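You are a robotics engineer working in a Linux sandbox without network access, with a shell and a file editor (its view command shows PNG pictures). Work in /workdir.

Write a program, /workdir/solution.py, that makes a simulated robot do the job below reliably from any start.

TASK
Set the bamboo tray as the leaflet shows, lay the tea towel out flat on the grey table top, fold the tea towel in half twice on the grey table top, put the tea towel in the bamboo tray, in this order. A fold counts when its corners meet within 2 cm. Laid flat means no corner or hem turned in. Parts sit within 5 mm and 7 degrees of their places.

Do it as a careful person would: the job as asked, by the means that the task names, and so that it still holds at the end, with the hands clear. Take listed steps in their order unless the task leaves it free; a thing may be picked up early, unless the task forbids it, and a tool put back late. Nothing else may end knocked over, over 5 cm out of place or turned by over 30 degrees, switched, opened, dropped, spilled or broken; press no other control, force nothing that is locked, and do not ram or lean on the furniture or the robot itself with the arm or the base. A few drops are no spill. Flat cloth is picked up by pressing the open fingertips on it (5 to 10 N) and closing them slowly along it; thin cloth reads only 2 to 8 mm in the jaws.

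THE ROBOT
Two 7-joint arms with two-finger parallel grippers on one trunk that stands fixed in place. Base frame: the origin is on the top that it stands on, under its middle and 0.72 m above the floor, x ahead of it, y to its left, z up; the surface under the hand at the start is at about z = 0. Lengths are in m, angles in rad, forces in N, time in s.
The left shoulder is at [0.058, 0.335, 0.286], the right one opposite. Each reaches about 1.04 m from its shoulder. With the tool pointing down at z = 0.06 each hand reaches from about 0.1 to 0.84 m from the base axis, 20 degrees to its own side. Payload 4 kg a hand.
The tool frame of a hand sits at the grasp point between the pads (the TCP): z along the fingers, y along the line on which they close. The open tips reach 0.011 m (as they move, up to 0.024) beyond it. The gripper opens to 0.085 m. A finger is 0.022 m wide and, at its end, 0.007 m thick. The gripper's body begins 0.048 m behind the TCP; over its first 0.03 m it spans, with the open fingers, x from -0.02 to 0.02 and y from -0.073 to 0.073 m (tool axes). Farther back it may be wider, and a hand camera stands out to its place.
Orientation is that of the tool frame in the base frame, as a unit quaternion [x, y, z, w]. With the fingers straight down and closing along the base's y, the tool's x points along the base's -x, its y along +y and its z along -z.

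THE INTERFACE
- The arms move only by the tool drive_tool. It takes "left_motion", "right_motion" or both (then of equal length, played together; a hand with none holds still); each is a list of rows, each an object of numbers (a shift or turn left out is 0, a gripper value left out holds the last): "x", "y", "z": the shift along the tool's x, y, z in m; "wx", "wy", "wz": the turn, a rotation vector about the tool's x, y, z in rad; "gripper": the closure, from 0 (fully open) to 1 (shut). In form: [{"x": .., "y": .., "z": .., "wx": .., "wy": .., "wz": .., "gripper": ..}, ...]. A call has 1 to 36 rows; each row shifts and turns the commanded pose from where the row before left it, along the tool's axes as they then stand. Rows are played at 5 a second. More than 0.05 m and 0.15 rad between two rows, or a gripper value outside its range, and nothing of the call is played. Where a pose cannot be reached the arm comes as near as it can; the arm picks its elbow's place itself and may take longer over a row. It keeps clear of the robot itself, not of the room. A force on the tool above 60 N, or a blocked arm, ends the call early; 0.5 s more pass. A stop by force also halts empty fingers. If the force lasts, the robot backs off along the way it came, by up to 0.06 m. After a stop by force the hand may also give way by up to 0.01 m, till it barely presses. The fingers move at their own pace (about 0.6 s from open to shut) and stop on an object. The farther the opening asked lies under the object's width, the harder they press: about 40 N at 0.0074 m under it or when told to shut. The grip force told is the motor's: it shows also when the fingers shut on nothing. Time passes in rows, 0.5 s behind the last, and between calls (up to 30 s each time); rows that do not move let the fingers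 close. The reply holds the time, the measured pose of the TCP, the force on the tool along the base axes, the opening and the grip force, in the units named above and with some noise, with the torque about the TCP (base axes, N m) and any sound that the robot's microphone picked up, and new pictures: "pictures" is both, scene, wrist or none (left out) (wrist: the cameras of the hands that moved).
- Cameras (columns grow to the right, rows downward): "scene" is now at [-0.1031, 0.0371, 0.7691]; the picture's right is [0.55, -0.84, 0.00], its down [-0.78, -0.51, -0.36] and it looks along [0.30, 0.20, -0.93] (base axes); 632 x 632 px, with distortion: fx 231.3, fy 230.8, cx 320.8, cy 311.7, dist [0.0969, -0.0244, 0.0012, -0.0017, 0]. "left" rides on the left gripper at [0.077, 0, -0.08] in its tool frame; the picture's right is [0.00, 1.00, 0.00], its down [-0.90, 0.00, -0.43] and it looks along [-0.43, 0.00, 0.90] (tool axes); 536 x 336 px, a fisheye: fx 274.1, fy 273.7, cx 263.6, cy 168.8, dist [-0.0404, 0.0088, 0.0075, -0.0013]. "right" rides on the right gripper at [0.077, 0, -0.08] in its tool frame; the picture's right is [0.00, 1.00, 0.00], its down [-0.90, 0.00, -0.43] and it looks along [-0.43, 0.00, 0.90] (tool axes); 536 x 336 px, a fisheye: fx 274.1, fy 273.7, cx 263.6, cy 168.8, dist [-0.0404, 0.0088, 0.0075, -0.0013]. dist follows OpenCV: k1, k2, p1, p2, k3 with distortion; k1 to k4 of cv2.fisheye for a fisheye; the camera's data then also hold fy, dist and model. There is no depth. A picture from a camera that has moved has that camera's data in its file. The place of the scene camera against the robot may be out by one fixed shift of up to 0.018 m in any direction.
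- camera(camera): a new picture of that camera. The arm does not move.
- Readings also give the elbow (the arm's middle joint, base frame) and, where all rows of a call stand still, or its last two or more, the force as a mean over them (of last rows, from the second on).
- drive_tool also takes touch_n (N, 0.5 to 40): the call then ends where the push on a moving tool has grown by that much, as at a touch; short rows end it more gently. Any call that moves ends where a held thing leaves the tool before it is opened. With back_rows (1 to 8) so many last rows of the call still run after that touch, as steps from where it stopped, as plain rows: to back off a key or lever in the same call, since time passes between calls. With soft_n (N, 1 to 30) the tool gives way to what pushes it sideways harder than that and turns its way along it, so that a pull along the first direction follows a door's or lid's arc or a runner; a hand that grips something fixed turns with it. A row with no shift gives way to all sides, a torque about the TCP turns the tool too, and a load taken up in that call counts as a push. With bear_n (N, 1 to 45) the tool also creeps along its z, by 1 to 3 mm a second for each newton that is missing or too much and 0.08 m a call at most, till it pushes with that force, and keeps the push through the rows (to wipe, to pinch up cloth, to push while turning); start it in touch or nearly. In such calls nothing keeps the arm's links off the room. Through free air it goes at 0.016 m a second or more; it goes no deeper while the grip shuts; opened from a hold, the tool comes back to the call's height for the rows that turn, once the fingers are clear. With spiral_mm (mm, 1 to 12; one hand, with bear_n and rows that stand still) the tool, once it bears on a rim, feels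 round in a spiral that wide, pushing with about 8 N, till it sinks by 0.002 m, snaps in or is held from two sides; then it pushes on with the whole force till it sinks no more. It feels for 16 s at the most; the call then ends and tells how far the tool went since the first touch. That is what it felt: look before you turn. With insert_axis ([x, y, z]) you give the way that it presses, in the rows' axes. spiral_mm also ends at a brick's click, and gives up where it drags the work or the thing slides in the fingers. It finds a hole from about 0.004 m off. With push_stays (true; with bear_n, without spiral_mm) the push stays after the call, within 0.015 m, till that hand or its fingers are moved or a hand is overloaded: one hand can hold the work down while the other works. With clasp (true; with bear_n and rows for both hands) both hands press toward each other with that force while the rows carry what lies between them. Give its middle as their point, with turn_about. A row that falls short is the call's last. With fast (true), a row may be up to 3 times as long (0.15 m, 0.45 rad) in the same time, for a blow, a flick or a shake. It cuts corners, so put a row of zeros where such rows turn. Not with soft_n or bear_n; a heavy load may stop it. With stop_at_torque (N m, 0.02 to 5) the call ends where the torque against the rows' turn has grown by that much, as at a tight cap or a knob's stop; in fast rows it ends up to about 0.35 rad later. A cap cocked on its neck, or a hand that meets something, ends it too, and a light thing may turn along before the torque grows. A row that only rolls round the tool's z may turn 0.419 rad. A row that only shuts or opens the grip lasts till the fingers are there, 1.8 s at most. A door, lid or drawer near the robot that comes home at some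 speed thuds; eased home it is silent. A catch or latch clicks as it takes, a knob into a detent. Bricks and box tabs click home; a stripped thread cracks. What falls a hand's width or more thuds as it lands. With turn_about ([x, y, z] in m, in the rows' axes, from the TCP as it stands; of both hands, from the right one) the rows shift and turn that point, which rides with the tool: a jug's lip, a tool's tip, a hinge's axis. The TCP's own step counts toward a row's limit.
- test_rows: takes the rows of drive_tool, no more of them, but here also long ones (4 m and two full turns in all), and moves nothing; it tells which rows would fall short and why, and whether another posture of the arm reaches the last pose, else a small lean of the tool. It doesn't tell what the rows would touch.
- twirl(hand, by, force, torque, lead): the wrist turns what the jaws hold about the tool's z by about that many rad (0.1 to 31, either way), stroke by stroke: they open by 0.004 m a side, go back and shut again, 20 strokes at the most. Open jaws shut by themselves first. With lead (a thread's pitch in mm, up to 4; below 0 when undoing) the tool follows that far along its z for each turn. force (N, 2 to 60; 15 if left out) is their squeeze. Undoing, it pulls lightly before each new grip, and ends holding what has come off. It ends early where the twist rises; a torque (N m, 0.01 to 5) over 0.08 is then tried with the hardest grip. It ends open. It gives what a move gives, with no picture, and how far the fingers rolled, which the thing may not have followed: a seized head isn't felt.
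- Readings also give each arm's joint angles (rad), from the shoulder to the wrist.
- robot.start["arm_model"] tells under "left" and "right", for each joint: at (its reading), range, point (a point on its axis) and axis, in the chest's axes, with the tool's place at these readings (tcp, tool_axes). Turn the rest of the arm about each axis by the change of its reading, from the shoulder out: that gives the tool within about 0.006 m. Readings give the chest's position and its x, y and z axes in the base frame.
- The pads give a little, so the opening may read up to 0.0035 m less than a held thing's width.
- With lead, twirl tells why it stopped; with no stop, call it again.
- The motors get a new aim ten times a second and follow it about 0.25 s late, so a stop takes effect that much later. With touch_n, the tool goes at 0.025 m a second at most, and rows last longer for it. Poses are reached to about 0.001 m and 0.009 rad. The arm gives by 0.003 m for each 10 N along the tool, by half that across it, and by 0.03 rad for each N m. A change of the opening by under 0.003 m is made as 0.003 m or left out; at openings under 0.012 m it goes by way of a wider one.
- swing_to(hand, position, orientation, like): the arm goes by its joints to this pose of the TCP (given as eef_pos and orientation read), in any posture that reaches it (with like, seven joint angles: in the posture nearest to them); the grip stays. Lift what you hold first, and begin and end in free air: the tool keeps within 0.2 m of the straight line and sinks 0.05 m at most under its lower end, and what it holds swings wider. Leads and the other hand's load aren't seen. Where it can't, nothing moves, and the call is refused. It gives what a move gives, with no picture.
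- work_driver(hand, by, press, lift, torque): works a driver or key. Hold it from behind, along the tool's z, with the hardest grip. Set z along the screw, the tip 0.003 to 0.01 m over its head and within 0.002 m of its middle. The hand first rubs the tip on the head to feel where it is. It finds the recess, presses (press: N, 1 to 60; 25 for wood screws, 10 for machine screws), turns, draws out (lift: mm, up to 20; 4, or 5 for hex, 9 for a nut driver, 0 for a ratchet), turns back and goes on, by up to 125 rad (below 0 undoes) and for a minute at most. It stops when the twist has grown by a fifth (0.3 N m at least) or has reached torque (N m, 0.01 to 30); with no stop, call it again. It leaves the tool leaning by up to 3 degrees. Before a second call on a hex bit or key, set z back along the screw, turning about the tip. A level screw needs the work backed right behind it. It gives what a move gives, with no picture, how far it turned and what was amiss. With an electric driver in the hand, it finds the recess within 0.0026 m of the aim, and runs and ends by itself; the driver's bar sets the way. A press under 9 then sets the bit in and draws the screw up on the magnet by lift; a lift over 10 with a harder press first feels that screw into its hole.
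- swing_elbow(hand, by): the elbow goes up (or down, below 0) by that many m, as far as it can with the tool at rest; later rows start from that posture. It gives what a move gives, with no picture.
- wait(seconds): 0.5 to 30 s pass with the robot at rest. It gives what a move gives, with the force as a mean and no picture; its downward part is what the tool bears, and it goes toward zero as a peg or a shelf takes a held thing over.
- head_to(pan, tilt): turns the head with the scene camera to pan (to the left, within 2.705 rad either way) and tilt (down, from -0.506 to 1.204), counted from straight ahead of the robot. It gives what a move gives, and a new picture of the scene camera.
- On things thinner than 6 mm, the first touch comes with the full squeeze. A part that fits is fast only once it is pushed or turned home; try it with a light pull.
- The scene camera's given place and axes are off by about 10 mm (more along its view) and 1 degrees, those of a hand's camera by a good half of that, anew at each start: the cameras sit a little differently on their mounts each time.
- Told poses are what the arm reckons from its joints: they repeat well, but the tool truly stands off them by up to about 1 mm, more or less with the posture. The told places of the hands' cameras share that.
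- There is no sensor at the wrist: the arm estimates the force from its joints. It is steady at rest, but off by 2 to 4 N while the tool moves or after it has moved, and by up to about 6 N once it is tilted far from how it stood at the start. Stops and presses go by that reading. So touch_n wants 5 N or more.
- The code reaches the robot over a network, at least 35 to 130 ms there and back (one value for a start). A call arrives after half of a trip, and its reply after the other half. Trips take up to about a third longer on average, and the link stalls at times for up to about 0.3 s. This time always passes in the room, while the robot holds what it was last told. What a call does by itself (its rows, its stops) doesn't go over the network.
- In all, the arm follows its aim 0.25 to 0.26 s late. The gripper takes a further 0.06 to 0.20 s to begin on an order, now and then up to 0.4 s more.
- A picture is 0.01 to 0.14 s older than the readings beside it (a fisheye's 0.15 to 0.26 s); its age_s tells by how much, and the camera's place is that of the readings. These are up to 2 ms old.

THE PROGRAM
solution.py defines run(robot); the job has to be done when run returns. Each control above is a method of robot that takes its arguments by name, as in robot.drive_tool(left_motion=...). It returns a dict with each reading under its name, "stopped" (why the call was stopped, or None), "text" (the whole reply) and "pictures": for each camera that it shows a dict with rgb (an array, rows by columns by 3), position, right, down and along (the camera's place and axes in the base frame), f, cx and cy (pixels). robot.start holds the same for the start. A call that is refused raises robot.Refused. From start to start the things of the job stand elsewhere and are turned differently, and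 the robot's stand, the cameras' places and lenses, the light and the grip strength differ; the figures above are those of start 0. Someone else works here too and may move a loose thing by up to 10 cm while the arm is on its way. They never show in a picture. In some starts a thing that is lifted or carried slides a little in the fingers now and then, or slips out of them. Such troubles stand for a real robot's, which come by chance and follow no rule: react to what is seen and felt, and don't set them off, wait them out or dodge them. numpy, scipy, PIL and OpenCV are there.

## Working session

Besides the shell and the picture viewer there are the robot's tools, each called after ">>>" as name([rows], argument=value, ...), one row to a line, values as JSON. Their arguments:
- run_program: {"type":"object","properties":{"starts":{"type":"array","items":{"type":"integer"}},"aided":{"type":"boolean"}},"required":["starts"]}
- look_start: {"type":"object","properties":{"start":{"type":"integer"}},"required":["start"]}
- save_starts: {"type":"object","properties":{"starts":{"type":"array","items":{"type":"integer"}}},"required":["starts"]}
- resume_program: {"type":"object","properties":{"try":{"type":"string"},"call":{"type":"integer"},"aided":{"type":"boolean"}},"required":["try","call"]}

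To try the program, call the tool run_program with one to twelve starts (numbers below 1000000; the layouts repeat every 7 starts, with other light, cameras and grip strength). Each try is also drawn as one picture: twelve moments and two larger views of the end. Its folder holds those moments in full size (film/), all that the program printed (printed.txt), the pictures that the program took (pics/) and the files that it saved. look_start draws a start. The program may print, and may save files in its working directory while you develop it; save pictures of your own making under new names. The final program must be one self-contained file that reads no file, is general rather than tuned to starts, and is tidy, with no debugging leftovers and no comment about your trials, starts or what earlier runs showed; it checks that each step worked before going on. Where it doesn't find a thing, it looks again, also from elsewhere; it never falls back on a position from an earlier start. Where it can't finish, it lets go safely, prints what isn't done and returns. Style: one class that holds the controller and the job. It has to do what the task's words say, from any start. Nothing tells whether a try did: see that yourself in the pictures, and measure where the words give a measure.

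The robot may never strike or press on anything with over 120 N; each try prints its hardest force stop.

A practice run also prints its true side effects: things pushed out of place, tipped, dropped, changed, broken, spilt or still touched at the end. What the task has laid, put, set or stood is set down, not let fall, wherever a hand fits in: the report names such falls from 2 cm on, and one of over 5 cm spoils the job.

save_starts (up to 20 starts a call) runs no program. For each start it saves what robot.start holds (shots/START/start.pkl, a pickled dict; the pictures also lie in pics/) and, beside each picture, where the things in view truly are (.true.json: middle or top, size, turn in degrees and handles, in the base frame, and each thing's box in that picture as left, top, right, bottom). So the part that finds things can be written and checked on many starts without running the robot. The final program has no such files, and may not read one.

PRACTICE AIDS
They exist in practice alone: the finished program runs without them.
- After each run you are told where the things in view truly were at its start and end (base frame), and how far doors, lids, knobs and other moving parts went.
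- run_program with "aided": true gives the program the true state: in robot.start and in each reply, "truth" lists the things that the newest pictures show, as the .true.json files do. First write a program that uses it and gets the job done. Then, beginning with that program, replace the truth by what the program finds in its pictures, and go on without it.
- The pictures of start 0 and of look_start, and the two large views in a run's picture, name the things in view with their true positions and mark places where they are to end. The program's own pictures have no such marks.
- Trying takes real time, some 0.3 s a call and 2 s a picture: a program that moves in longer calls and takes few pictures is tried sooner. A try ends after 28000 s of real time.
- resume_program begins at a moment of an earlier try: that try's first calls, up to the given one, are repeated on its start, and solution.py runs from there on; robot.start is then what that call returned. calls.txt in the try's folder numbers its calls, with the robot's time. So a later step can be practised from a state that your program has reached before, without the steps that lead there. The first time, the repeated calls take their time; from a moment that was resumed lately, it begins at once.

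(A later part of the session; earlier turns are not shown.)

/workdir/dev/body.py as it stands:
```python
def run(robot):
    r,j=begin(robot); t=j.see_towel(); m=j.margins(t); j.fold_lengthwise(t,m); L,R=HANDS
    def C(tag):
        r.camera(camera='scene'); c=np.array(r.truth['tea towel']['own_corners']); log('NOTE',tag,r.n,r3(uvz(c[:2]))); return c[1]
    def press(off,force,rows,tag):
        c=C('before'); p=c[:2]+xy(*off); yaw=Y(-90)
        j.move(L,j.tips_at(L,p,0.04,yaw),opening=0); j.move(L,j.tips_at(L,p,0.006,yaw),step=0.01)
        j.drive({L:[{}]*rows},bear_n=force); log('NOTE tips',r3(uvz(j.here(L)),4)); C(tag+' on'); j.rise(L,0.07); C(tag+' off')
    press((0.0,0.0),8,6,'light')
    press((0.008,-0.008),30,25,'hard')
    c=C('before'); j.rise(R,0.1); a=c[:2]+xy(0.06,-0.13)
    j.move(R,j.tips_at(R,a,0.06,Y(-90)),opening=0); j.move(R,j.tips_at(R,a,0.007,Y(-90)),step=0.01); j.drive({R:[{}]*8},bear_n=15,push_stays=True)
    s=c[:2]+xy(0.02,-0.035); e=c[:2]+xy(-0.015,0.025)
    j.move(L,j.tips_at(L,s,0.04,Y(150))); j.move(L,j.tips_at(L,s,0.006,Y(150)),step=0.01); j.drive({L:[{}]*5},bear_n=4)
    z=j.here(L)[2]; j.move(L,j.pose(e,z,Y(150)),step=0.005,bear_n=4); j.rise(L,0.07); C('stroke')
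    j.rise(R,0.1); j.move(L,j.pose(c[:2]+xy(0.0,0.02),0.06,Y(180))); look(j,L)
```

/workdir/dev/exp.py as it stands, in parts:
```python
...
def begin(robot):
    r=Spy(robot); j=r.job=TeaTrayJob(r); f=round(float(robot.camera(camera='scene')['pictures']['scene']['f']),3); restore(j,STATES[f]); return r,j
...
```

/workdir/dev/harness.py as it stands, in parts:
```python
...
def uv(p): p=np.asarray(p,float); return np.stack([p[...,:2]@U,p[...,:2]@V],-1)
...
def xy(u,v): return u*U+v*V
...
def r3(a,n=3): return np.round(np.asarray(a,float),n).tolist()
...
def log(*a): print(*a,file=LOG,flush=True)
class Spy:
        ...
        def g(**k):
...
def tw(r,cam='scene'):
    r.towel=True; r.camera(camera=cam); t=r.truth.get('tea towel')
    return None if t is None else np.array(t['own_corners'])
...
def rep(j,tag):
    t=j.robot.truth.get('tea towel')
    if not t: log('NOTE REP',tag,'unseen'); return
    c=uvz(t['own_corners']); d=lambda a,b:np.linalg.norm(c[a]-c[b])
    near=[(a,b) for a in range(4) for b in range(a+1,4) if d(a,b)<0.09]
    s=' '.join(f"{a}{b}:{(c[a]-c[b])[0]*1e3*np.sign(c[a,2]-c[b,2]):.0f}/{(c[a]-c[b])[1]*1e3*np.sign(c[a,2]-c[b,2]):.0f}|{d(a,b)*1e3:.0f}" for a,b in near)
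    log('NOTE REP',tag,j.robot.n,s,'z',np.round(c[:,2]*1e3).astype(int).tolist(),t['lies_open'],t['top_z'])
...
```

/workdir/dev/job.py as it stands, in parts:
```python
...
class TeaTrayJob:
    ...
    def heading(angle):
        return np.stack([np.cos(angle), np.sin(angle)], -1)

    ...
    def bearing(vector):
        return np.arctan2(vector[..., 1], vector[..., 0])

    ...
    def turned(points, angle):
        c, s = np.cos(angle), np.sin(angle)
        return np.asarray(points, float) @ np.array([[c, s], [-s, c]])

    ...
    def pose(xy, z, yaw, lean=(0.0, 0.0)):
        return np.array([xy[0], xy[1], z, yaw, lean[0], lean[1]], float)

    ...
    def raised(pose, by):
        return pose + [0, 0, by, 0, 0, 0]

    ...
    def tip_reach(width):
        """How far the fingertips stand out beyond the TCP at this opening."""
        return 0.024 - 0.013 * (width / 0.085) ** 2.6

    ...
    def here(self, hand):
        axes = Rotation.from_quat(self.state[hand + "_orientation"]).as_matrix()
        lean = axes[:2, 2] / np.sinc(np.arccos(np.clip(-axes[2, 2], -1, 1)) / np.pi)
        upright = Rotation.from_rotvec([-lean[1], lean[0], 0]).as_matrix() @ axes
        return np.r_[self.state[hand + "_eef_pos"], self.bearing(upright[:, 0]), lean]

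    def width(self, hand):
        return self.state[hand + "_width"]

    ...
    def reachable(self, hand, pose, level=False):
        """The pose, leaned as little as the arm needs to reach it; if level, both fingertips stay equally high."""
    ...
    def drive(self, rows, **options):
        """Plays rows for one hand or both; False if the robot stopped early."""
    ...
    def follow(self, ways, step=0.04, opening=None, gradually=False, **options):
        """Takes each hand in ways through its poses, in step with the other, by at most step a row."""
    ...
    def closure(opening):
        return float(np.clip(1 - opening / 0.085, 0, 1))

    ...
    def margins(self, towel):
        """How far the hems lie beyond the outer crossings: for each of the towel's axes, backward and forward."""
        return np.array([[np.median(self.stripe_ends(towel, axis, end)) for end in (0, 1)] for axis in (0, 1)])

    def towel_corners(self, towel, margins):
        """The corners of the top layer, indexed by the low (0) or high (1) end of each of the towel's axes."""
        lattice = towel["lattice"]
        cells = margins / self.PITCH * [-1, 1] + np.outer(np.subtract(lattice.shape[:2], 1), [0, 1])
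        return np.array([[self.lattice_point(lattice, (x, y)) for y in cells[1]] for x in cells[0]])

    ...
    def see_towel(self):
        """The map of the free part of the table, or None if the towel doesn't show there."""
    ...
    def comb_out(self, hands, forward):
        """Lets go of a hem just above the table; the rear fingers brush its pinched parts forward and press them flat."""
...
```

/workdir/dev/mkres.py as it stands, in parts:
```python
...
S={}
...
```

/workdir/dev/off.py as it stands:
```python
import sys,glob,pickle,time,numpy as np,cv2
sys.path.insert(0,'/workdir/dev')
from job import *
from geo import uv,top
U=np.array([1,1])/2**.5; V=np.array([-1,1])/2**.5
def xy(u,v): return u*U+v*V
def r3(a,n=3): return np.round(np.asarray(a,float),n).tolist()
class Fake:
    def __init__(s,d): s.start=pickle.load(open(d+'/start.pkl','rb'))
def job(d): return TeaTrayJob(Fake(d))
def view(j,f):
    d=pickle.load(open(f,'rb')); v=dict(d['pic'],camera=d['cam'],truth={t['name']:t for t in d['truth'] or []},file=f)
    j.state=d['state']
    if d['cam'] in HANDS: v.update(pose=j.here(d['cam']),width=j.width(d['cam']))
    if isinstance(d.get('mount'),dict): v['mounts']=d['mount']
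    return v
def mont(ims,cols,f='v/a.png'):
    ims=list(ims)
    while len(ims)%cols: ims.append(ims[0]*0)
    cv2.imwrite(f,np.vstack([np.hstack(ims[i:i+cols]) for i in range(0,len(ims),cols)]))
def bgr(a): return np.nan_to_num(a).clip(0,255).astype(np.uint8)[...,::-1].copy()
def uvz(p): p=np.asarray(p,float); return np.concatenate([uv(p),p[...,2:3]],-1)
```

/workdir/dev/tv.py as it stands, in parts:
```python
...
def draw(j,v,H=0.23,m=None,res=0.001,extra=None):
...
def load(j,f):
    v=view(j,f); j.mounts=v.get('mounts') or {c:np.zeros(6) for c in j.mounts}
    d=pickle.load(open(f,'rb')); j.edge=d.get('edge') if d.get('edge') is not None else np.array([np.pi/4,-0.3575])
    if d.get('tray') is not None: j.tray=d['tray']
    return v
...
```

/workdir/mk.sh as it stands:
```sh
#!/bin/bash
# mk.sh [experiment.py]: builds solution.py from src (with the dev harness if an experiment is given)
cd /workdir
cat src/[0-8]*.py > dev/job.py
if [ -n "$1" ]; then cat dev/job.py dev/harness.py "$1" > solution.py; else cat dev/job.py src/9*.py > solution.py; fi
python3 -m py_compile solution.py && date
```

```bash
cd /workdir; cat dev/tv.py dev/tz.py; cat dev/fake.py | head -50
```

```text
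import sys,os; sys.path.insert(0,'/workdir/dev')
from off import *
def draw(j,v,H=0.23,m=None,res=0.001,extra=None):
    t=v['truth'].get('tea towel'); c=None if t is None else np.array(t['own_corners'])
    if m is None: m=uv(c).mean(0)
    g=j.grid(np.array(m),H,res)[::-1]
    im=bgr(j.sample(v,j.lifted(g[...,:1]*U+g[...,1:]*V,0.003)))
    im=(im*(170/max(60,j.table_colour(v).mean()))).clip(0,255).astype(np.uint8)
    px=lambda p:(int(round((uv(p)[0]-m[0]+H)/res)),int(round((m[1]+H-uv(p)[1])/res)))
    tm=j.towel_map(v,xy(*m),H+0.06)
    if tm is not None:
        for o in j.outlines(tm['area']):
            pts=tm['points'][o[:,0,1],o[:,0,0]]; cv2.polylines(im,[np.array([px(p) for p in pts])],True,(0,200,200),1)
        for d,w,l,h in zip(tm['dots'],tm['ways'],tm['lengths'],tm['hems']>=0):
            cv2.circle(im,px(d),5 if h.sum()>1 else 1,(255,0,0) if h.sum()>1 else (0,0,0),-1)
            for k in range(4):
                if h[k]: cv2.line(im,px(d),px(d+w[k]*l[k]),(255,0,0),2)
    if c is not None:
        for k,p in enumerate(c): cv2.circle(im,px(p),2,(0,160,0),-1); cv2.putText(im,str(k),px(p),0,0.5,(0,160,0),2)
    if extra: extra(im,px,tm)
    return im,tm
def load(j,f):
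    v=view(j,f); j.mounts=v.get('mounts') or {c:np.zeros(6) for c in j.mounts}
    d=pickle.load(open(f,'rb')); j.edge=d.get('edge') if d.get('edge') is not None else np.array([np.pi/4,-0.3575])
    if d.get('tray') is not None: j.tray=d['tray']
    return v
if __name__=='__main__':
    j=job('runs/032_start4'); ims=[]
    for f in sys.argv[2:]:
        t0=time.time(); im,tm=draw(j,load(j,f),H=0.21,res=0.0011); ims.append(im); print(f,None if tm is None else (len(tm['dots']),tm['hems'].sum()),round(time.time()-t0,2))
    mont(ims,int(sys.argv[1]))
# tz.py cols H res file[:u,v]...: plain top views, centred on the towel
import sys; sys.path.insert(0,'/workdir/dev')
from tv import *
cols,H,res=int(sys.argv[1]),float(sys.argv[2]),float(sys.argv[3]); ims=[]; j=job('/workdir/runs/032_start4')
for a in sys.argv[4:]:
    r,n,*m=a.split(':'); f=glob.glob(f'/workdir/runs/{r}/p{int(n):04d}_*.pkl')[0]; v=load(j,f); t=v['truth'].get('tea towel'); c=np.array(t['own_corners'])
    m=np.array(eval(m[0])) if m else uv(j.towel_map(v,c.mean(0),0.3)['dots'].mean(0)); g=j.grid(m,H,res)[::-1]
    im=bgr(j.sample(v,j.lifted(g[...,:1]*U+g[...,1:]*V,0.005))); im=(im*(150/max(60,j.table_colour(v).mean()))).clip(0,255).astype(np.uint8)
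    for k,p in enumerate(uv(c)):
        q=(int((p[0]-m[0]+H)/res),int((m[1]+H-p[1])/res)); cv2.circle(im,q,2,(0,160,0),-1); cv2.putText(im,str(k),q,0,0.4,(0,130,0),1)
    cv2.putText(im,a[4:20],(2,12),0,0.45,(0,0,0),1); ims.append(im)
mont(ims,cols)
# a robot that only follows its rows, for dry runs: from fake import *; r,j,S=dry('050_start27',311)
import pickle,glob,numpy as np,os,runpy
from scipy.spatial.transform import Rotation as Ro
class Fake:
    class Refused(Exception): pass
    def __init__(s,R,n):
        s.R=R; s.load(n); s.start=dict(s.d['state'],arm_model=pickle.load(open(f'/workdir/runs/{R}/start.pkl','rb'))['arm_model'],truth=s.d['truth']); s.st=dict(s.start); s.j=None; s.out=[]
    def load(s,n): s.d=pickle.load(open(glob.glob(f'/workdir/runs/{s.R}/p{n:04d}_*.pkl')[0],'rb'))
    def rep(s): s.st=dict(s.st,stopped=None,text='',pictures={},time_s=s.st['time_s']+1); return s.st
    def wait(s,**k): return s.rep()
    def camera(s,camera): return dict(s.rep(),pictures={camera:s.d['pic']},truth=s.d['truth'])
    def swing_to(s,hand,position,orientation,like): s.st[hand+'_eef_pos']=position; s.st[hand+'_orientation']=orientation; s.st[hand+'_joint angles']=like; return s.rep()
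    def drive_tool(s,**k):
        for h in('left','right'):
            if h+'_motion' not in k: continue
            p=np.array(s.st[h+'_eef_pos'],float); q=Ro.from_quat(s.st[h+'_orientation']); assert 1<=len(k[h+'_motion'])<=36
            for w in k[h+'_motion']:
                d=[w.get(a,0) for a in 'xyz']; t=[w.get('w'+a,0) for a in 'xyz']; assert np.linalg.norm(d)<=0.05 and np.linalg.norm(t)<=0.15 and np.isfinite(d+t).all()
                p=p+q.apply(d); q=q*Ro.from_rotvec(t)
                if 'gripper' in w: s.st[h+'_width']=max(0.003,0.085*(1-w['gripper']))
            s.st[h+'_eef_pos']=p.tolist(); s.st[h+'_orientation']=q.as_quat().tolist(); s.j.state=s.st; P=s.j.here(h); J=s.j.posture(h,P)
            if J is None: print('UNREACHABLE',h,np.round(np.r_[s.j.on_table(P),P[2:]],3))
            else: s.st[h+'_joint angles']=J.tolist()
        return s.rep()
def dry(R,n):
    os.makedirs('/tmp/dry',exist_ok=True); os.chdir('/tmp/dry'); S=runpy.run_path('/workdir/solution.py'); f=Fake(R,n); r=S['Spy'](f); j=r.job=f.j=S['TeaTrayJob'](r)
    S['restore'](j,f.d); return r,j,S
```

```bash
cd /workdir; cat > dev/t10.py <<'E'
import sys; sys.path.insert(0,'/workdir/dev')
from tv import *
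import re
ims=[]
for R in sorted(glob.glob('/workdir/runs/051*'))[:6]:
    j=job(R); L=open(R+'/log.txt').read().split('\n')
    k=[i for i,l in enumerate(L) if 'camera left towel' in l][0]; n=int(L[k].split()[0]); g=eval(re.search(r'l(\[[^\]]*\])',L[k+2]).group(1))
    v=load(j,R+f'/p{n:04d}_left.pkl')
    def extra(im,px,tm): cv2.circle(im,px(xy(*g[:2])),7,(255,0,255),2)
    ims.append(draw(j,v,H=0.2,res=0.0009,extra=extra)[0]); print(L[k])
mont(ims,3)
E
python3 dev/t10.py
```

```text
202 camera left towel [[0.841, -0.075, 0.001], [0.96, -0.095, 0.001], [0.975, 0.186, 0.001], [0.829, 0.199, 0.001]] 0.43 0.054
202 camera left towel [[0.841, -0.075, 0.001], [0.96, -0.095, 0.001], [0.975, 0.186, 0.001], [0.829, 0.199, 0.001]] 0.43 0.054
202 camera left towel [[0.841, -0.075, 0.001], [0.96, -0.096, 0.001], [0.975, 0.186, 0.001], [0.829, 0.199, 0.001]] 0.43 0.054
220 camera left towel [[0.841, -0.075, 0.001], [0.96, -0.096, 0.001], [0.975, 0.186, 0.001], [0.829, 0.199, 0.001]] 0.43 0.054
203 camera left towel [[0.841, -0.075, 0.001], [0.96, -0.096, 0.001], [0.975, 0.186, 0.001], [0.829, 0.199, 0.001]] 0.43 0.054
217 camera left towel [[0.841, -0.075, 0.001], [0.96, -0.095, 0.001], [0.975, 0.186, 0.001], [0.829, 0.199, 0.001]] 0.43 0.054
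```

View /workdir/v/a.png

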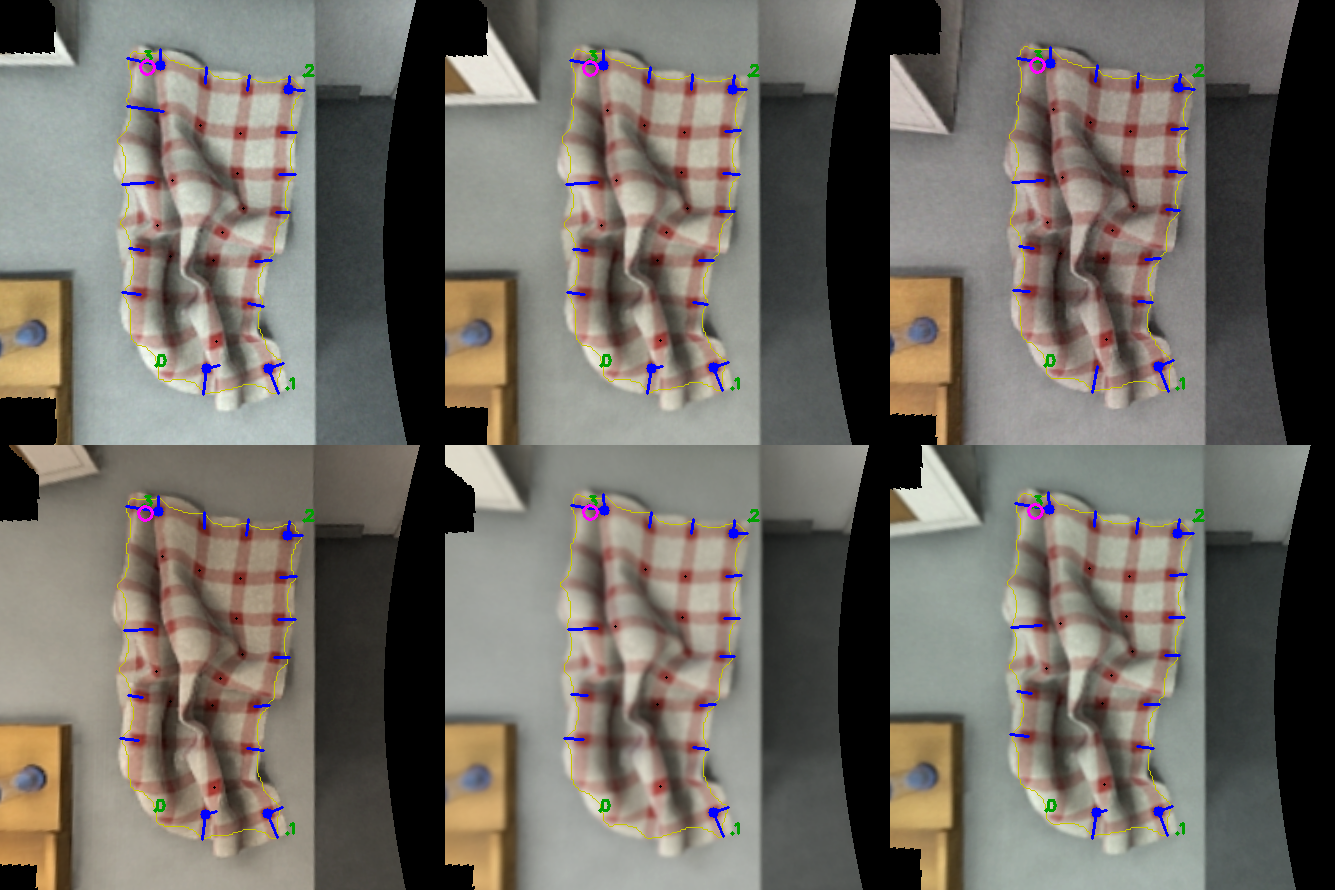

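```bash
cd /workdir; for r in runs/051*; do echo $r; grep "NOTE X \(open\|cure\|lay\)\|NOTE span" $r/log.txt | cut -c6-80 | awk '/lay/{l=$3;next} /^span/{s=$2;next} {print "  ",l,s,$0}'; done
```

```text
runs/051_start28
runs/051_start29
   comb 0.2512 X open 386 1:9/7/z14 3:14/2/z1
runs/051_start30
runs/051_start31
   comb 0.2914 X open 342 1:-1/-3/z1 3:10/-8/z1
   plain 0.2934 X open 357 1:-0/2/z6 3:1/6/z7
   comb 0.3255 X open 373 1:2/-8/z5 3:3/-5/z1
   comb 0.329 X open 390 1:2/6/z8 3:22/-6/z23
   comb 0.329 X cure 2 403 far 3:22/-6/z23 -> 3:26/-6/z15
   comb 0.329 X cure 3 415 far 3:26/-6/z15 -> 3:10/-4/z17
runs/051_start32
   comb 0.2816 X open 266 1:2/3/z1 3:23/9/z23
   comb 0.2816 X cure 1 279 near 3:23/9/z23 -> 3:3/2/z1
   comb 0.2871 X open 327 1:-1/-2/z7 3:15/11/z16
   comb 0.3017 X open 358 1:4/2/z16 3:10/10/z8
   comb 0.3032 X open 374 1:3/-0/z1 3:10/3/z7
runs/051_start33
   comb 0.2458 X open 295 1:14/3/z17 3:8/-3/z2
   comb 0.2562 X open 311 1:6/-1/z1 3:6/-1/z11
   plain 0.253 X open 325 1:15/2/z18 3:5/-1/z1
   plain 0.2596 X open 339 1:3/3/z1 3:16/-0/z11
   plain 0.2464 X open 353 1:16/5/z18 3:6/-2/z1
   plain 0.2571 X open 367 1:5/-0/z1 3:15/1/z12
   comb 0.3432 X open 384 1:12/3/z19 3:13/5/z1
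runs/051_start34
runs/051_start35
   comb 0.2818 X open 247 1:1/-3/z1 3:11/-9/z19
   comb 0.2834 X open 277 1:1/2/z2 3:14/-7/z20
runs/051_start36
   comb 0.2428 X open 336 1:4/8/z10 3:3/-6/z3
   comb 0.2475 X open 379 1:12/4/z13 2:23/15/z6 3:22/-25/z3
runs/051_start37
   comb 0.2499 X open 290 1:10/9/z16 3:4/-0/z1
   comb 0.2419 X open 336 0:18/24/z9 1:28/-17/z1 3:8/-5/z15
   plain 0.2865 X open 351 1:23/-17/z1 3:1/3/z4
   comb 0.2519 X open 381 1:3/2/z3 3:-1/2/z1
```

```bash
cd /workdir; grep -h "REP F" runs/050_start2[3456]/log.txt | cut -c6-150; cat dev/corn.py; grep -n "def mark" -A6 src/*.py dev/harness.py | head -30
```

```text
REP FLAT 341  z [9, 18, 6, 6] 1.0 0.018
REP FOLD1 389 01:7/25|27 23:67/-13|69 z [8, 3, 7, 5] 0.47 0.02
REP FLAT 322  z [1, 2, 2, 9] 1.0 0.009
REP FOLD1 369 01:-6/-8|13 23:4/-16|18 z [10, 2, 1, 10] 0.52 0.02
REP FOLD2 394 01:9/-1|12 02:-4/2|7 03:10/-17|20 12:6/1|15 13:-1/16|18 23:6/-15|18 z [7, 15, 1, 8] 0.27 0.028
REP FLAT 491  z [7, 8, 5, 12] 1.0 0.012
REP FOLD1 538 01:-0/0|8 23:-3/1|3 z [6, 6, 5, 4] 0.52 0.018
REP FOLD2 563 01:6/-6|8 02:12/15|19 03:8/1|10 12:-0/-0|21 13:2/6|8 23:-4/-14|16 z [5, 6, 6, 11] 0.29 0.02
REP FLAT 662  z [7, 2, 6, 8] 0.99 0.009
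REP FOLD1 709 01:0/-0|13 23:-11/-25|35 z [1, 1, 1, 23] 0.51 0.023
REP FOLD2 734 01:1/-28|28 02:-30/5|32 03:-6/25|27 12:-30/-23|40 13:-5/-2|13 23:-25/-21|32 z [8, 14, 1, 2] 0.27 0.021
REP FLAT 343  z [7, 17, 9, 22] 1.0 0.022
REP FOLD1 380 01:36/18|40 23:2/-15|15 z [5, 3, 10, 7] 0.55 0.018
REP FOLD2 405 01:0/0|43 02:-29/2|29 03:-43/-25|50 12:11/18|22 13:-3/-8|10 23:0/0|30 z [1, 1, 6, 6] 0.29 0.035
REP FLAT 616  z [6, 4, 6, 1] 0.99 0.008
REP FOLD1 663 01:-28/-9|30 23:16/28|37 z [10, 1, 3, 21] 0.51 0.021
REP FOLD2 688 01:-0/-0|32 02:-2/13|24 03:0/-0|9 12:-33/6|39 13:0/0|40 23:6/9|23 z [1, 1, 21, 1] 0.29 0.023
REP FLAT 358  z [3, 1, 3, 18] 1.0 0.018
REP FOLD1 395 01:6/-11|13 23:-8/-13|17 z [3, 1, 1, 8] 0.52 0.018
REP FOLD2 420 01:14/-28|49 02:-0/0|20 03:0/0|33 12:6/-10|39 13:14/4|40 23:0/0|16 z [1, 38, 1, 1] 0.27 0.038
REP FLAT 749  z [7, 12, 1, 1] 1.0 0.012
REP FOLD1 786 01:4/-10|11 23:7/-6|24 z [6, 9, 23, 1] 0.52 0.023
REP FOLD2 811 01:-0/0|8 02:-13/-13|18 03:8/-14|22 12:-10/-20|22 13:6/-7|17 23:-4/-27|33 z [6, 6, 2, 20] 0.28 0.023
REP FLAT 1021  z [6, 8, 1, 1] 0.99 0.01
REP FOLD1 1058 01:-4/13|13 23:8/-6|23 z [6, 5, 22, 1] 0.52 0.022
REP FOLD2 1083 01:5/-9|10 02:-6/-11|13 03:14/-11|31 12:-1/-20|20 13:9/-2|26 23:8/-22|37 z [5, 6, 1, 30] 0.28 0.03
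# corn.py run corners n...: zooms on true corners (rows: corners)
import sys; sys.path.insert(0,'/workdir/dev')
from tv import *
R=sys.argv[1]; j=job('/workdir/runs/032_start4'); ns=sys.argv[3:]; ims=[]
for k in map(int,sys.argv[2]):
  for n in ns:
    v=load(j,glob.glob(f'/workdir/runs/{R}/p{int(n):04d}_*.pkl')[0]); c=np.array(v['truth']['tea towel']['own_corners']); m=uv(c[k])*0.93+0.07*uv(c).mean(0)
    H,res=0.042,0.00085; g=j.grid(m,H,res)[::-1]; im=bgr(j.sample(v,j.lifted(g[...,:1]*U+g[...,1:]*V,0.004))); im=(im*(140/max(60,j.table_colour(v).mean()))).clip(0,255).astype(np.uint8)
    p=uv(c[k]); cv2.circle(im,(int((p[0]-m[0]+H)/res),int((m[1]+H-p[1])/res)),2,(0,160,0),-1); cv2.putText(im,f"{n} z{c[k,2]*1e3:.0f}",(2,12),0,0.42,(0,0,0),1); ims.append(im)
mont(ims,min(10,len(ns)))
src/35_rings.py:263:    def mark(self, tag):
src/35_rings.py-264-        rep(self, tag)
```

```bash
cd /workdir; wc -c dev/e*.py | tr '\n' ' '; for i in 8 9 10 11 12 13 14 15 16; do echo "--- e$i"; head -c 900 dev/e$i.py; done
```

```text
 1368 dev/e1.py  1654 dev/e10.py   631 dev/e11.py  1205 dev/e12.py   832 dev/e13.py  1159 dev/e14.py   537 dev/e15.py  1238 dev/e16.py  1057 dev/e17.py  1034 dev/e18.py   617 dev/e19.py  1958 dev/e2.py  1080 dev/e20.py  1196 dev/e21.py   319 dev/e22.py   311 dev/e23.py   482 dev/e24.py   631 dev/e25.py   457 dev/e26.py   993 dev/e3.py   738 dev/e4.py   874 dev/e5.py   990 dev/e6.py   871 dev/e7.py   272 dev/e8.py   706 dev/e9.py  3441 dev/exp.py 26651 total --- e8
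def run(robot):
    r=Spy(robot); j=r.job=TeaTrayJob(r); L='left'; R='right'
    c=tw(r); a=c[2]-c[1]
    j.follow({R:[P(0.28,-0.2,0.15,55)],L:[P(0.45,-0.02,0.2,-125)]})
    pinch(j,{R:hp(j,R,c[1],a,c[3]),L:j.reachable(L,P(0.405,0.005,0.025,-125))})
    c=lay(j,0.27,0.0)
--- e9
def run(robot):
    r=Spy(robot); j=r.job=TeaTrayJob(r); L='left'; R='right'
    j.swing(R,P(0.3,-0.35,0.2,-90))
    j.move(R,P(0.45,-0.24,0.06,-90,45,90))
    j.swing(L,P(0.46,-0.1,0.2,85))
    for op,inw in [(0.04,0.015),(0.04,0.005),(0.024,0.006),(0.03,0.0)]:
        r.towel=True; r.camera(camera=R); c=np.array(r.truth['tea towel']['own_corners'])
        p=hp(j,L,c[3],c[2]-c[3],c[0],along=0.016,inw=inw); log(op,inw)
        pinch(j,{L:p},op=op); r.camera(camera=R)
        j.move(L,j.raised(j.here(L),0.025),step=0.01); look(j,R)
        j.move(L,j.raised(j.here(L),-0.018),step=0.01); j.set_opening([L],0.04); j.move(L,j.raised(j.here(L),0.04)); j.state=r.wait(seconds=0.5)
    r.camera(camera=R)
--- e10
def run(robot):
    r=Spy(robot); j=r.job=TeaTrayJob(r); L='left'; R='right'
    j.follow({L:[P(0.48,-0.1,0.15,85)],R:[P(0.4,-0.3,0.2,-90)]}); j.swing(L,P(0.48,0.0,0.2,180)); j.swing(R,P(0.15,-0.05,0.15,0))
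    c=tw(r)
    j.move(R,P(0.15,0.04,0.07,0))
    pinch(j,{R:P(0.152,0.095,0.025,0),L:j.reachable(L,P(0.476,0.098,0.025,180))})
    j.state=r.wait(seconds=0.5); r.camera(camera=L); c=uvz(np.array(r.truth['tea towel']['own_corners']))
    a,b=uvz(j.here(L)),uvz(j.here(R)); e={L:np.array([a[0],c[3][1]+0.012]),R:np.array([b[0],c[0][1]+0.012])}; s={L:a[:2],R:b[:2]}
    ways={h:[j.reachable(h,P(*(s[h]+(e[h]-s[h])*t),z,180 if h==L else 0,lean,90)) for t,z,lean in [(0.1,0.06,0),(0.3,0.115,0),(0.5,0.135,10),(0.75,0.11,20),(0.93,0.065,30),(1,0.034,30)]] for h in HANDS}
    j.follow(ways,step=0.02); tw(r)
    j.set_opening([L,R],0.03,2)
    j.follow({h:[j.here(h)+np.r_[-0.025*V,0.04,0,0,0]] for--- e11
def run(robot):
    r=Spy(robot); j=r.job=TeaTrayJob(r); L='left'; R='right'
    j.follow({L:[P(0.48,-0.1,0.15,85)],R:[P(0.4,-0.3,0.2,-90)]}); j.swing(L,P(0.48,0.0,0.2,180)); j.swing(R,P(0.33,-0.25,0.1,-90))
    j.move(R,P(0.33,-0.25,0.03,-90)); j.move(R,P(0.33,-0.25,0.0,-90),step=0.004,touch_n=5); j.drive({R:[{},{}]},bear_n=12)
    z=j.here(R)[2]; j.move(R,P(0.33,-0.29,z,-80),P(0.05,-0.27,z,-80),step=0.02,bear_n=12); j.move(R,P(0.05,-0.27,0.08,-80),P(0.2,-0.2,0.15,0))
    c=tw(r)
    pinch2(j,{R:hp(j,R,c[0],c[3]-c[0],c[1],0.018,0.018),L:hp(j,L,c[3],c[0]-c[3],c[1],0.018,0.018)})
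    tc(j,L)
    c=lay(j,0.27,0.0,travel=0.3)
--- e12
def run(robot):
    r=Spy(robot); j=r.job=TeaTrayJob(r); L='left'; R='right'
    def T(): r.camera(camera='scene'); return np.array(r.truth['tea towel']['own_corners'])
    c=T()
    for op,inw in [(0.04,0.026),(0.04,0.02),(0.04,0.013),(0.05,0.03),(0.05,0.02),(0.032,0.022),(0.032,0.016),(0.04,0.026),(0.04,0.02)]:
        ps={R:hp(j,R,c[0],c[3]-c[0],c[1],0.018,inw),L:hp(j,L,c[3],c[0]-c[3],c[1],0.018,inw)}
        try: pinch2(j,ps,op)
        except SystemExit: pass
        w0=[j.width(h) for h in HANDS]
        j.follow({h:[j.raised(j.here(h),0.04)] for h in HANDS},step=0.015); c1=T()
        rel=lambda c:[r3(1000*(uvz(c[i])-uvz(j.here(h))*[1,1,k]),0) for h,i in((L,3),(R,0))]
        k=1; o=f'RES {op} {inw} w {w0} {[j.width(h) for h in HANDS]} held {rel(c1)}'
        j.follow({h:[j.raised(j.here(h),-0.034)+np.r_[-0.01*V,0,0,0,0]] for h in HANDS},step=0.015); j.set_opening(HANDS,0.04); j.f--- e13
def run(robot):
    r=Spy(robot); j=r.job=TeaTrayJob(r); L='left'; R='right'
    c=tw(r)
    pinch2(j,{R:hp(j,R,c[0],c[3]-c[0],c[1],0.018,0.014),L:hp(j,L,c[3],c[0]-c[3],c[1],0.018,0.014)},0.036)
    j.follow({h:[j.raised(j.here(h),0.01),j.raised(j.here(h),0.01)+np.r_[-0.11*V,0,0,0,0]] for h in HANDS},step=0.02)
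    c=tw(r)
    fold(j,{L:c[2,:2]-0.018*U-0.015*V,R:c[1,:2]+0.018*U-0.015*V},0.105,25)
    j.follow({L:[P(0.55,-0.05,0.25,180)],R:[P(0.36,-0.1,0.25,0)]},opening=0.085); c=tc(j,R)
    j.move(L,P(0.65,0.0,0.25,180)); j.move(R,P(0.2,-0.1,0.15,-90))
    s=(c[0]+c[1])[:2]/2+0.016*U-0.06*V
    pinch2(j,{R:j.pose(s,0.025,Y(-90))},0.04); c=tc(j,R)
    fold(j,{R:(c[2]+c[3])[:2]/2-0.015*U-0.06*V},0.14,25,0.04)
    j.move(R,P(0.4,-0.08,0.18,-90),opening=0.085); look(j,R)
    j.move(R,P(0.36,-0.25,0.06,-90,45,90)); look(j,R)
--- e14
def run(robot):
    r=Spy(robot); j=r.job=TeaTrayJob(r); L='left'; R='right'
    def T(): r.camera(camera='scene'); return np.array(r.truth['tea towel']['own_corners'])
    c=T(); j.move(R,P(0.17,-0.08,0.12,-90))
    for op,inw,side,f in [(0.04,0.03,0.04,8),(0.06,0.04,0.04,8),(0.05,0.036,0.03,14),(0.07,0.045,0.05,8),(0.04,0.03,0.06,14)]:
        s=(c[0]+c[1])[:2]/2; a=(c[2]+c[3])[:2]/2-s; a/=np.linalg.norm(a); b=j.turned(a,-np.pi/2)
        try: pinch2(j,{R:j.pose(s+inw*a+side*b,0.025,j.bearing(b))},op,f)
        except SystemExit: pass
        w0=j.width(R); j.move(R,j.raised(j.here(R),0.07),step=0.015); c1=T(); r.camera(camera=R)
        rel=lambda c:[r3(1000*(uvz(c[i])-uvz(j.here(R))*[1,1,0]),0) for i in(0,1)]
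        o=f'RES {op} {inw} {side} {f} w {w0} {j.width(R)} held {rel(c1)}'
        j.move(R,j.raised(j.here(R),-0.064),step=0.015); j.drive({R:[{},{},dict(gripper=j.closure(op/2)--- e15
def run(robot):
    r=Spy(robot); j=r.job=TeaTrayJob(r); L='left'; R='right'
    c=tw(r)
    pinch2(j,{R:hp(j,R,c[0],c[3]-c[0],c[1],0.018,0.014),L:hp(j,L,c[3],c[0]-c[3],c[1],0.018,0.014)},0.036)
    c=lay3(j,0.27,(0.43,-0.17),0,0.3)
    pinch2(j,{R:hp(j,R,c[1],c[2]-c[1],c[0],0.018,0.014),L:hp(j,L,c[2],c[1]-c[2],c[0],0.018,0.014)},0.036)
    c=tw(r)
    fold(j,{L:c[3,:2]-0.018*V-0.02*U,R:c[0,:2]+0.018*V-0.02*U},0.105,25)
    j.follow({L:[P(0.45,-0.02,0.2,-90),P(0.65,0.0,0.25,-90)],R:[P(0.36,-0.2,0.25,90)]},opening=0.085); c=tc(j,R)
--- e16
def run(robot):
    r=Spy(robot); j=r.job=TeaTrayJob(r); L='left'; R='right'
    c=tw(r)
    pinch2(j,{R:hp(j,R,c[0],c[3]-c[0],c[1],0.018,0.014),L:hp(j,L,c[3],c[0]-c[3],c[1],0.018,0.014)},0.036)
    c=tw(r)
    fold(j,{L:c[2,:2]-0.018*V+0.02*U,R:c[1,:2]+0.018*V+0.02*U},0.105,18)
    j.follow({L:[P(0.3,-0.08,0.2,-90),P(0.65,0.0,0.25,-90)],R:[P(0.3,-0.3,0.2,0)]},opening=0.085); j.move(R,P(0.28,-0.2,0.25,-90)); c=tc(j,R)
    m=uv((c[1]+c[0])/2); u=m[0]+0.062
    j.move(R,P(u,m[1]+0.06,0.04,-90)); j.move(R,P(u,m[1]+0.06,0.0,-90),step=0.004,touch_n=5); j.drive({R:[{},{}]},bear_n=4)
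    j.move(R,P(u,-0.3575-0.026+0.06,j.here(R)[2],-90),step=0.008,bear_n=4)
    j.move(R,j.raised(j.here(R),0.05),P(u,-0.35,0.15,-90)); c=tc(j,R)
    j.move(R,P(u,-0.46,0.1,0,45,90),P(u-0.01,-0.43,0.012,0,78,90),opening=0.045); tc(j,R)
    j.move(R,P(u-0.01,-0.386,0.007,0,78,90),step=0.015); j.set_opening([R],0,3); 
```

```bash
cd /workdir; python3 - <<'E'
import pickle,glob,numpy as np
d=pickle.load(open('runs/051_start33/p0311_right.pkl','rb'))
for t in d['truth']:
    if 'towel' in t['name']: print(t)
for f in ['runs/051_start33/p0311_right.pkl','runs/051_start33/p0339_right.pkl','runs/051_start33/p0367_right.pkl','runs/051_start31/p0373_right.pkl','runs/051_start37/p0381_right.pkl']:
    d=pickle.load(open(f,'rb')); c=np.array([t for t in d['truth'] if 'towel' in t['name']][0]['own_corners'])
    print(np.round([np.linalg.norm(c[i]-c[(i+1)%4]) for i in range(4)]+[np.linalg.norm(c[0]-c[2]),np.linalg.norm(c[1]-c[3])],3))
E
cat dev/raw.py; cat dev/hold.py; ls runs/050_start24/*.pkl | sed -n '1,200p' | grep -c .; grep -n "HELD" runs/050_start24/log.txt | head -3 | cut -c1-100
```

```text
{'name': 'tea towel', 'centre': [0.314, 0.089, 0.001], 'corners': [[0.531, 0.046, 0.001], [0.298, 0.311, 0.001], [0.097, 0.122, 0.011], [0.33, -0.146, 0.003]], 'top_z': 0.011, 'own_corners': [[0.33, -0.146, 0.003], [0.531, 0.046, 0.001], [0.298, 0.311, 0.001], [0.097, 0.122, 0.011]], 'lies_open': 1.0}
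[0.278 0.353 0.276 0.355 0.458 0.441]
[0.273 0.357 0.27  0.345 0.459 0.428]
[0.273 0.353 0.265 0.346 0.455 0.426]
[0.274 0.346 0.275 0.354 0.456 0.433]
[0.278 0.35  0.273 0.36  0.46  0.439]
# raw.py cols scale run n n ...: raw pictures
import sys,glob,pickle,cv2,numpy as np
cols,sc,R=int(sys.argv[1]),float(sys.argv[2]),sys.argv[3]; ims=[]
for n in sys.argv[4:]:
    if ':' in n: R,n=n.split(':')
    f=glob.glob(f'/workdir/runs/{R}/p{int(n):04d}_*.pkl')[0]; d=pickle.load(open(f,'rb')); im=d['pic']['rgb'][...,::-1]
    if d['cam']=='scene': im=cv2.resize(im[175:385,190:525],(536,336),interpolation=cv2.INTER_CUBIC)
    im=cv2.resize(im,None,fx=sc,fy=sc,interpolation=cv2.INTER_AREA); cv2.putText(im,f.split('/')[-1][:-4],(4,14),0,0.5,(0,255,255),1); ims.append(im)
while len(ims)%cols: ims.append(ims[0]*0)
cv2.imwrite('/workdir/v/a.png',np.vstack([np.hstack(ims[i:i+cols]) for i in range(0,len(ims),cols)]))
# hold.py run:call...: top views round the hand while it holds the hem
import sys; sys.path.insert(0,'/workdir/dev')
from tv import *
ims=[]; j=job('/workdir/runs/032_start4'); j.note=lambda *a:None
for a in sys.argv[2:]:
    r,n=a.split(':'); v=load(j,glob.glob(f'/workdir/runs/{r}/p{int(n):04d}_*.pkl')[0]); c=np.array(v['truth']['tea towel']['own_corners'])
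    H,res=0.075,0.0006; m=uv(v['pose'])+[0.025,-0.03 if v['camera']=='left' else 0.03]; g=j.grid(m,H,res)[::-1]
    im=bgr(j.sample(v,j.lifted(g[...,:1]*U+g[...,1:]*V,0.003))); px=lambda p:(int((p[0]-m[0]+H)/res),int((m[1]+H-p[1])/res))
    for p in c: cv2.circle(im,px(uv(p)),3,(0,160,0) if p[2]<0.0025 else (255,0,0),-1)
    t=j.towel_map(v,v['pose'][:2],0.16,0.005)
    for p in ([] if t is None else uv(t['dots'])): cv2.circle(im,px(p),4,(0,0,0),1)
    cv2.putText(im,a[:20],(2,12),0,0.45,(0,0,0),1); ims.append(im)
mont(ims,int(sys.argv[1]))
126
394:NOTE REP HELD 336 01:21/-3|22 23:16/-15|34 z [8, 2, 1, 27] 0.46 0.029
406:NOTE REP HELD 346 01:18/-4|21 23:27/-20|44 z [11, 2, 1, 29] 0.49 0.029
418:NOTE REP HELD 356 01:34/-6|36 23:30/-22|46 z [12, 2, 1, 28] 0.51 0.028
```

```bash
cd /workdir; python3 dev/tz.py 4 0.19 0.0011 050_start27:311 050_start27:454 051_start32:266 051_start33:353;  cp v/a.png v/b.png; ls runs/050_start24/ | grep p03 | tr '\n' ' '; python3 dev/raw.py 2 1.2 050_start24 334 336 338 340 2>&1 | tail -1
```

```text
p0309_right.pkl p0322_right.pkl p0329_left.pkl p0331_right.pkl p0334_left.pkl p0336_right.pkl p0339_left.pkl p0341_right.pkl p0344_left.pkl p0346_right.pkl p0349_left.pkl p0351_right.pkl p0354_left.pkl p0356_right.pkl p0369_right.pkl p0378_right.pkl p0394_right.pkl p0397_left.pkl IndexError: list index out of range
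```

View /workdir/v/b.png

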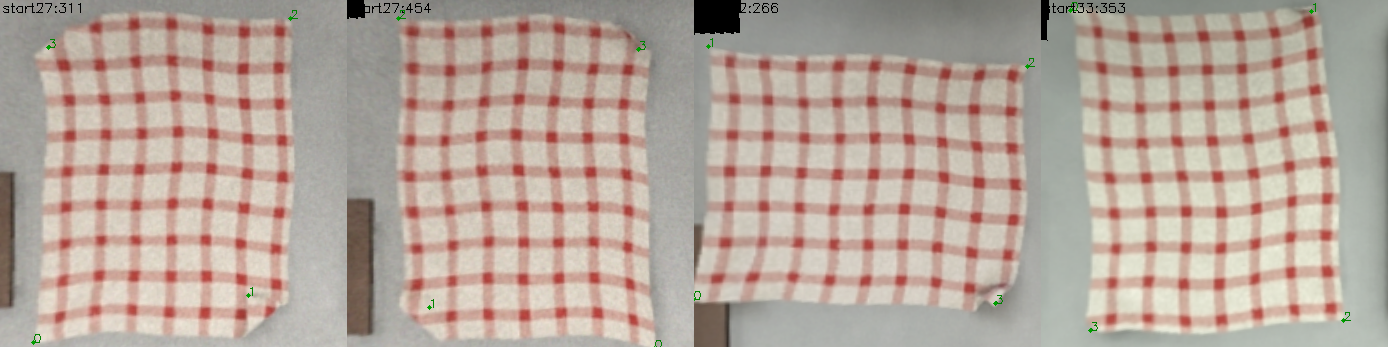

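```bash
cd /workdir; cat mkr.sh dev/mkres.py dev/resumes.txt dev/b3.py; cat dev/fl.sh
```

```text
#!/bin/bash
cd /workdir; cat > dev/body.py; python3 dev/mkres.py dev/body.py > dev/exp.py && ./mk.sh dev/exp.py
# mkres.py body.py: experiment that restores the state of whichever known run it is resumed in
import sys,glob,pickle,numpy as np
S={}
for R in sorted(glob.glob('/workdir/runs/*_start*')):
    if R.split('/')[-1] not in open('/workdir/dev/resumes.txt').read().split(): continue
    fs=sorted(glob.glob(R+'/p0*.pkl')); d=pickle.load(open(fs[-1],'rb'))
    sc=[f for f in fs if 'scene' in f][0]; key=round(float(pickle.load(open(sc,'rb'))['pic']['f']),3)
    S[key]=dict(mount={k:np.round(v,5).tolist() for k,v in d['mount'].items()},edge=None if d['edge'] is None else np.round(d['edge'],5).tolist(),tray=np.round(d['tray'],5).tolist())
print('STATES=',S)
print('''def begin(robot):
    r=Spy(robot); j=r.job=TeaTrayJob(r); f=round(float(robot.camera(camera='scene')['pictures']['scene']['f']),3); restore(j,STATES[f]); return r,j''')
print(open(sys.argv[1]).read())
032_start4 035_start14 035_start15 035_start16 035_start17 035_start18 035_start19 035_start20
def run(robot):
    r,j=begin(robot); t=j.see_towel(); m=j.margins(t); log('NOTE margins',r3(m))
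    j.fold_lengthwise(t,m); s=j.see_towel(); rep(j,'FOLD1')
    j.fold_crosswise(s,m); p=j.see_towel(); rep(j,'FOLD2')
    j.stow(p); j.see_recess(); rep(j,'STOWED')
#!/bin/bash
# fl.sh run_start from-pattern [grep]: compact log
sed -n "/$2/,\$p" /workdir/runs/$1/log.txt | grep -v " wait " | grep -E "${3:-.}" | sed 's/drive_tool//; s/camera right towel//; s/NOTE //; s/stopped in row \([0-9]*\) (\([a-z]*\) hand): the force on the tool.*/touch\1/; s, q\[[^]]*\],,g; s/0\.\([0-9]\)/.\1/g' | tr -d ",'" | cut -c1-${W:-190}
```

```bash
cd /workdir; cat > dev/k1.py <<'E'
def gather(j,poses,opening,force=8):
    at=lambda *hs:{h:[j.reachable(h,j.pose(p,z,p[3]),level=z<0.1) for z in hs] for h,p in poses.items()}
    j.follow(at(0.2,0.07,0.04),opening=opening); j.follow(at(j.tip_reach(opening)+0.004),step=0.004,touch_n=5)
    n=int(round(opening/0.0095)); cl=[{'gripper':j.closure(w)} for w in np.linspace(opening,0,n+1)[1:]]
    j.drive({h:[{}]*3+cl+[{}] for h in poses},bear_n=force); j.follow({h:[j.raised(j.here(h),0.008)] for h in poses})
    log('NOTE gather',[j.width(h) for h in poses])
def ridge(j,poses,way,half,opening,shift=0.02):
    gather(j,poses,opening); S={h:j.here(h) for h in poses}
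    go=lambda st,**k:j.follow({h:[j.reachable(h,j.pose(p[:2]+a*way,z,p[3])) for a,z in st] for h,p in S.items()},**k)
    go([(-0.02,half+0.045)],step=0.025); tw(j.robot); rep(j,'HANG')
    go([(0.0,half+0.03),(0.3*half,0.85*half+0.02),(0.7*half,0.4*half+0.03),(half+shift,0.034)],step=0.02); tw(j.robot); rep(j,'DOWN')
    j.comb_out(list(poses),way)
def run(robot):
    r,j=begin(robot); t=j.see_towel(); m=j.margins(t); log('NOTE margins',r3(m)); rep(j,'FLAT')
    C=j.towel_corners(t,m); near,far=C.mean(0); along=j.heading(j.bearing(far-near)); across=j.turned(along,-np.pi/2)
    ridge(j,{'left':j.pose(far-0.05*along,0,j.bearing(-along)),'right':j.pose(near+0.05*along,0,j.bearing(along))},across,0.14,0.055,0.0)
    s=j.see_towel(); rep(j,'FOLD1'); c=np.array(r.truth['tea towel']['own_corners'])[:,:2]; k=np.argsort(uv(c)[:,1]); a,b=c[k[:2]].mean(0),c[k[2:]].mean(0)
    along=j.heading(j.bearing(b-a)); across=j.turned(along,-np.pi/2); mid=(a+b)/2+0.07*across
    ridge(j,{'right':j.pose(mid,0,j.bearing(across))},-along,0.18,0.075,-0.03)
    p=j.see_towel(); rep(j,'FOLD2')
E
./mkr.sh < dev/k1.py
```

```text
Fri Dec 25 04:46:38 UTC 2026
```

>>> resume_program(try="035_start16", call=260, aided=true)

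```text
start 16: the program ran to its end; ended at 549 s after 38 calls; force stops 0; side effects: none; picture: runs/052_start16/film.png
truly, at the start (base frame, m): brewing cup middle [0.408, 0.128, 0.037], turned 36.0 degrees; steel infuser middle [0.279, 0.033, 0.032], turned 36.0 degrees; china lid middle [0.4, 0.02, 0.021], turned 36.0 degrees; tasting bowl middle [0.328, -0.033, 0.027], turned 36.0 degrees; sample jar middle [0.467, 0.065, 0.032], turned 36.0 degrees; sand timer middle [0.341, 0.084, 0.042], turned 36.0 degrees; tea towel middle [0.589, 0.655, 0.017], its own corners [[0.648, 0.542, 0.001], [0.747, 0.611, 0.001], [0.558, 0.821, 0.001], [0.446, 0.727, 0.001]], 43% lying open; grey table top top [0.235, 0.288, 0.0], turned -135.0 degrees; bamboo tray top [0.589, 0.309, 0.006], turned 45.0 degrees; short parts board middle [0.367, 0.048, 0.003], turned 36.0 degrees; tasting leaflet middle [0.219, 0.565, 0.133], turned 40.0 degrees; bamboo tray middle [0.56, 0.338, 0.012], turned 45.0 degrees
truly, at the end (base frame, m): brewing cup middle [0.415, 0.356, 0.037], turned 64.0 degrees; steel infuser middle [0.416, 0.357, 0.052], turned 83.0 degrees; china lid middle [0.416, 0.358, 0.086], turned 68.0 degrees; tasting bowl middle [0.47, 0.411, 0.027], turned 65.0 degrees; sample jar middle [0.519, 0.46, 0.032], turned 64.0 degrees; sand timer middle [0.557, 0.497, 0.042], turned 65.0 degrees; tea towel middle [0.492, 0.068, 0.01], its own corners [[0.397, 0.084, 0.001], [0.415, 0.057, 0.001], [0.382, 0.104, 0.013], [0.396, 0.101, 0.001]], 25% lying open; grey table top top [0.235, 0.288, 0.0], turned -135.0 degrees; bamboo tray top [0.591, 0.31, 0.006], turned 45.0 degrees; bamboo tray middle [0.562, 0.339, 0.012], turned 45.0 degrees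; tasting leaflet middle [0.219, 0.565, 0.133], turned 40.0 degrees
```

```bash
cd /workdir; grep "NOTE\|camera" runs/052_start16/log.txt | cut -c1-170; ls runs/052_start16/*.pkl | tr '\n' ' '; python3 dev/raw.py 4 0.62 052_start16 $(ls runs/052_start16/p0*.pkl | sed 's/.*p0*\([0-9]*\)_.*/\1/')
```

```text
4 camera right towel [[0.43, -0.335, 0.004], [0.155, -0.313, 0.008], [0.16, 0.028, 0.014], [0.436, 0.021, 0.003]] 0.99 0.014
NOTE margins [[0.015, 0.026], [0.026, 0.014]]
NOTE REP FLAT 4  z [4, 8, 14, 3] 0.99 0.014
NOTE gather [0.0021, 0.0024]
10 camera scene towel [[0.3, -0.327, 0.04], [0.27, -0.315, 0.04], [0.243, 0.011, 0.042], [0.275, 0.018, 0.04]] 0.12 0.177
NOTE REP HANG 10 01:0/-0|32 23:-32/-6|33 z [40, 40, 42, 40] 0.12 0.177
12 camera scene towel [[0.326, -0.342, 0.001], [0.319, -0.327, 0.009], [0.314, 0.018, 0.011], [0.325, 0.014, 0.001]] 0.49 0.027
NOTE REP DOWN 12 01:-7/14|18 23:-11/4|16 z [1, 9, 11, 1] 0.49 0.027
21 camera right towel [[0.324, -0.341, 0.001], [0.318, -0.325, 0.01], [0.318, 0.021, 0.013], [0.325, 0.014, 0.001]] 0.52 0.018
NOTE REP FOLD1 21 01:-6/16|19 23:-7/7|16 z [1, 10, 13, 1] 0.52 0.018
NOTE gather [0.0038]
27 camera scene towel [[0.338, -0.123, 0.047], [0.334, -0.151, 0.061], [0.344, -0.094, 0.052], [0.348, -0.116, 0.056]] 0.08 0.233
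NOTE REP HANG 27 01:-4/-28|31 02:6/29|30 03:10/7|15 12:-10/-57|58 13:-13/-35|37 23:4/-22|23 z [47, 61, 52, 56] 0.08 0.233
29 camera scene towel [[0.34, -0.199, 0.001], [0.334, -0.231, 0.001], [0.344, -0.173, 0.012], [0.351, -0.185, 0.001]] 0.22 0.042
NOTE REP DOWN 29 01:0/0|32 02:4/26|29 03:-0/-0|17 12:10/58|60 13:-0/-0|48 23:-7/13|18 z [1, 1, 12, 1] 0.22 0.042
37 camera right towel [[0.34, -0.221, 0.001], [0.334, -0.253, 0.001], [0.344, -0.197, 0.013], [0.351, -0.209, 0.001]] 0.25 0.046
NOTE REP FOLD2 37 01:0/0|32 02:4/25|28 03:-0/-0|17 12:10/57|59 13:-0/-0|48 23:-8/12|19 z [1, 1, 13, 1] 0.25 0.046
runs/052_start16/p0004_right.pkl runs/052_start16/p0010_scene.pkl runs/052_start16/p0012_scene.pkl runs/052_start16/p0021_right.pkl runs/052_start16/p0027_scene.pkl runs/052_start16/p0029_scene.pkl runs/052_start16/p0037_right.pkl runs/052_start16/start.pkl 
```

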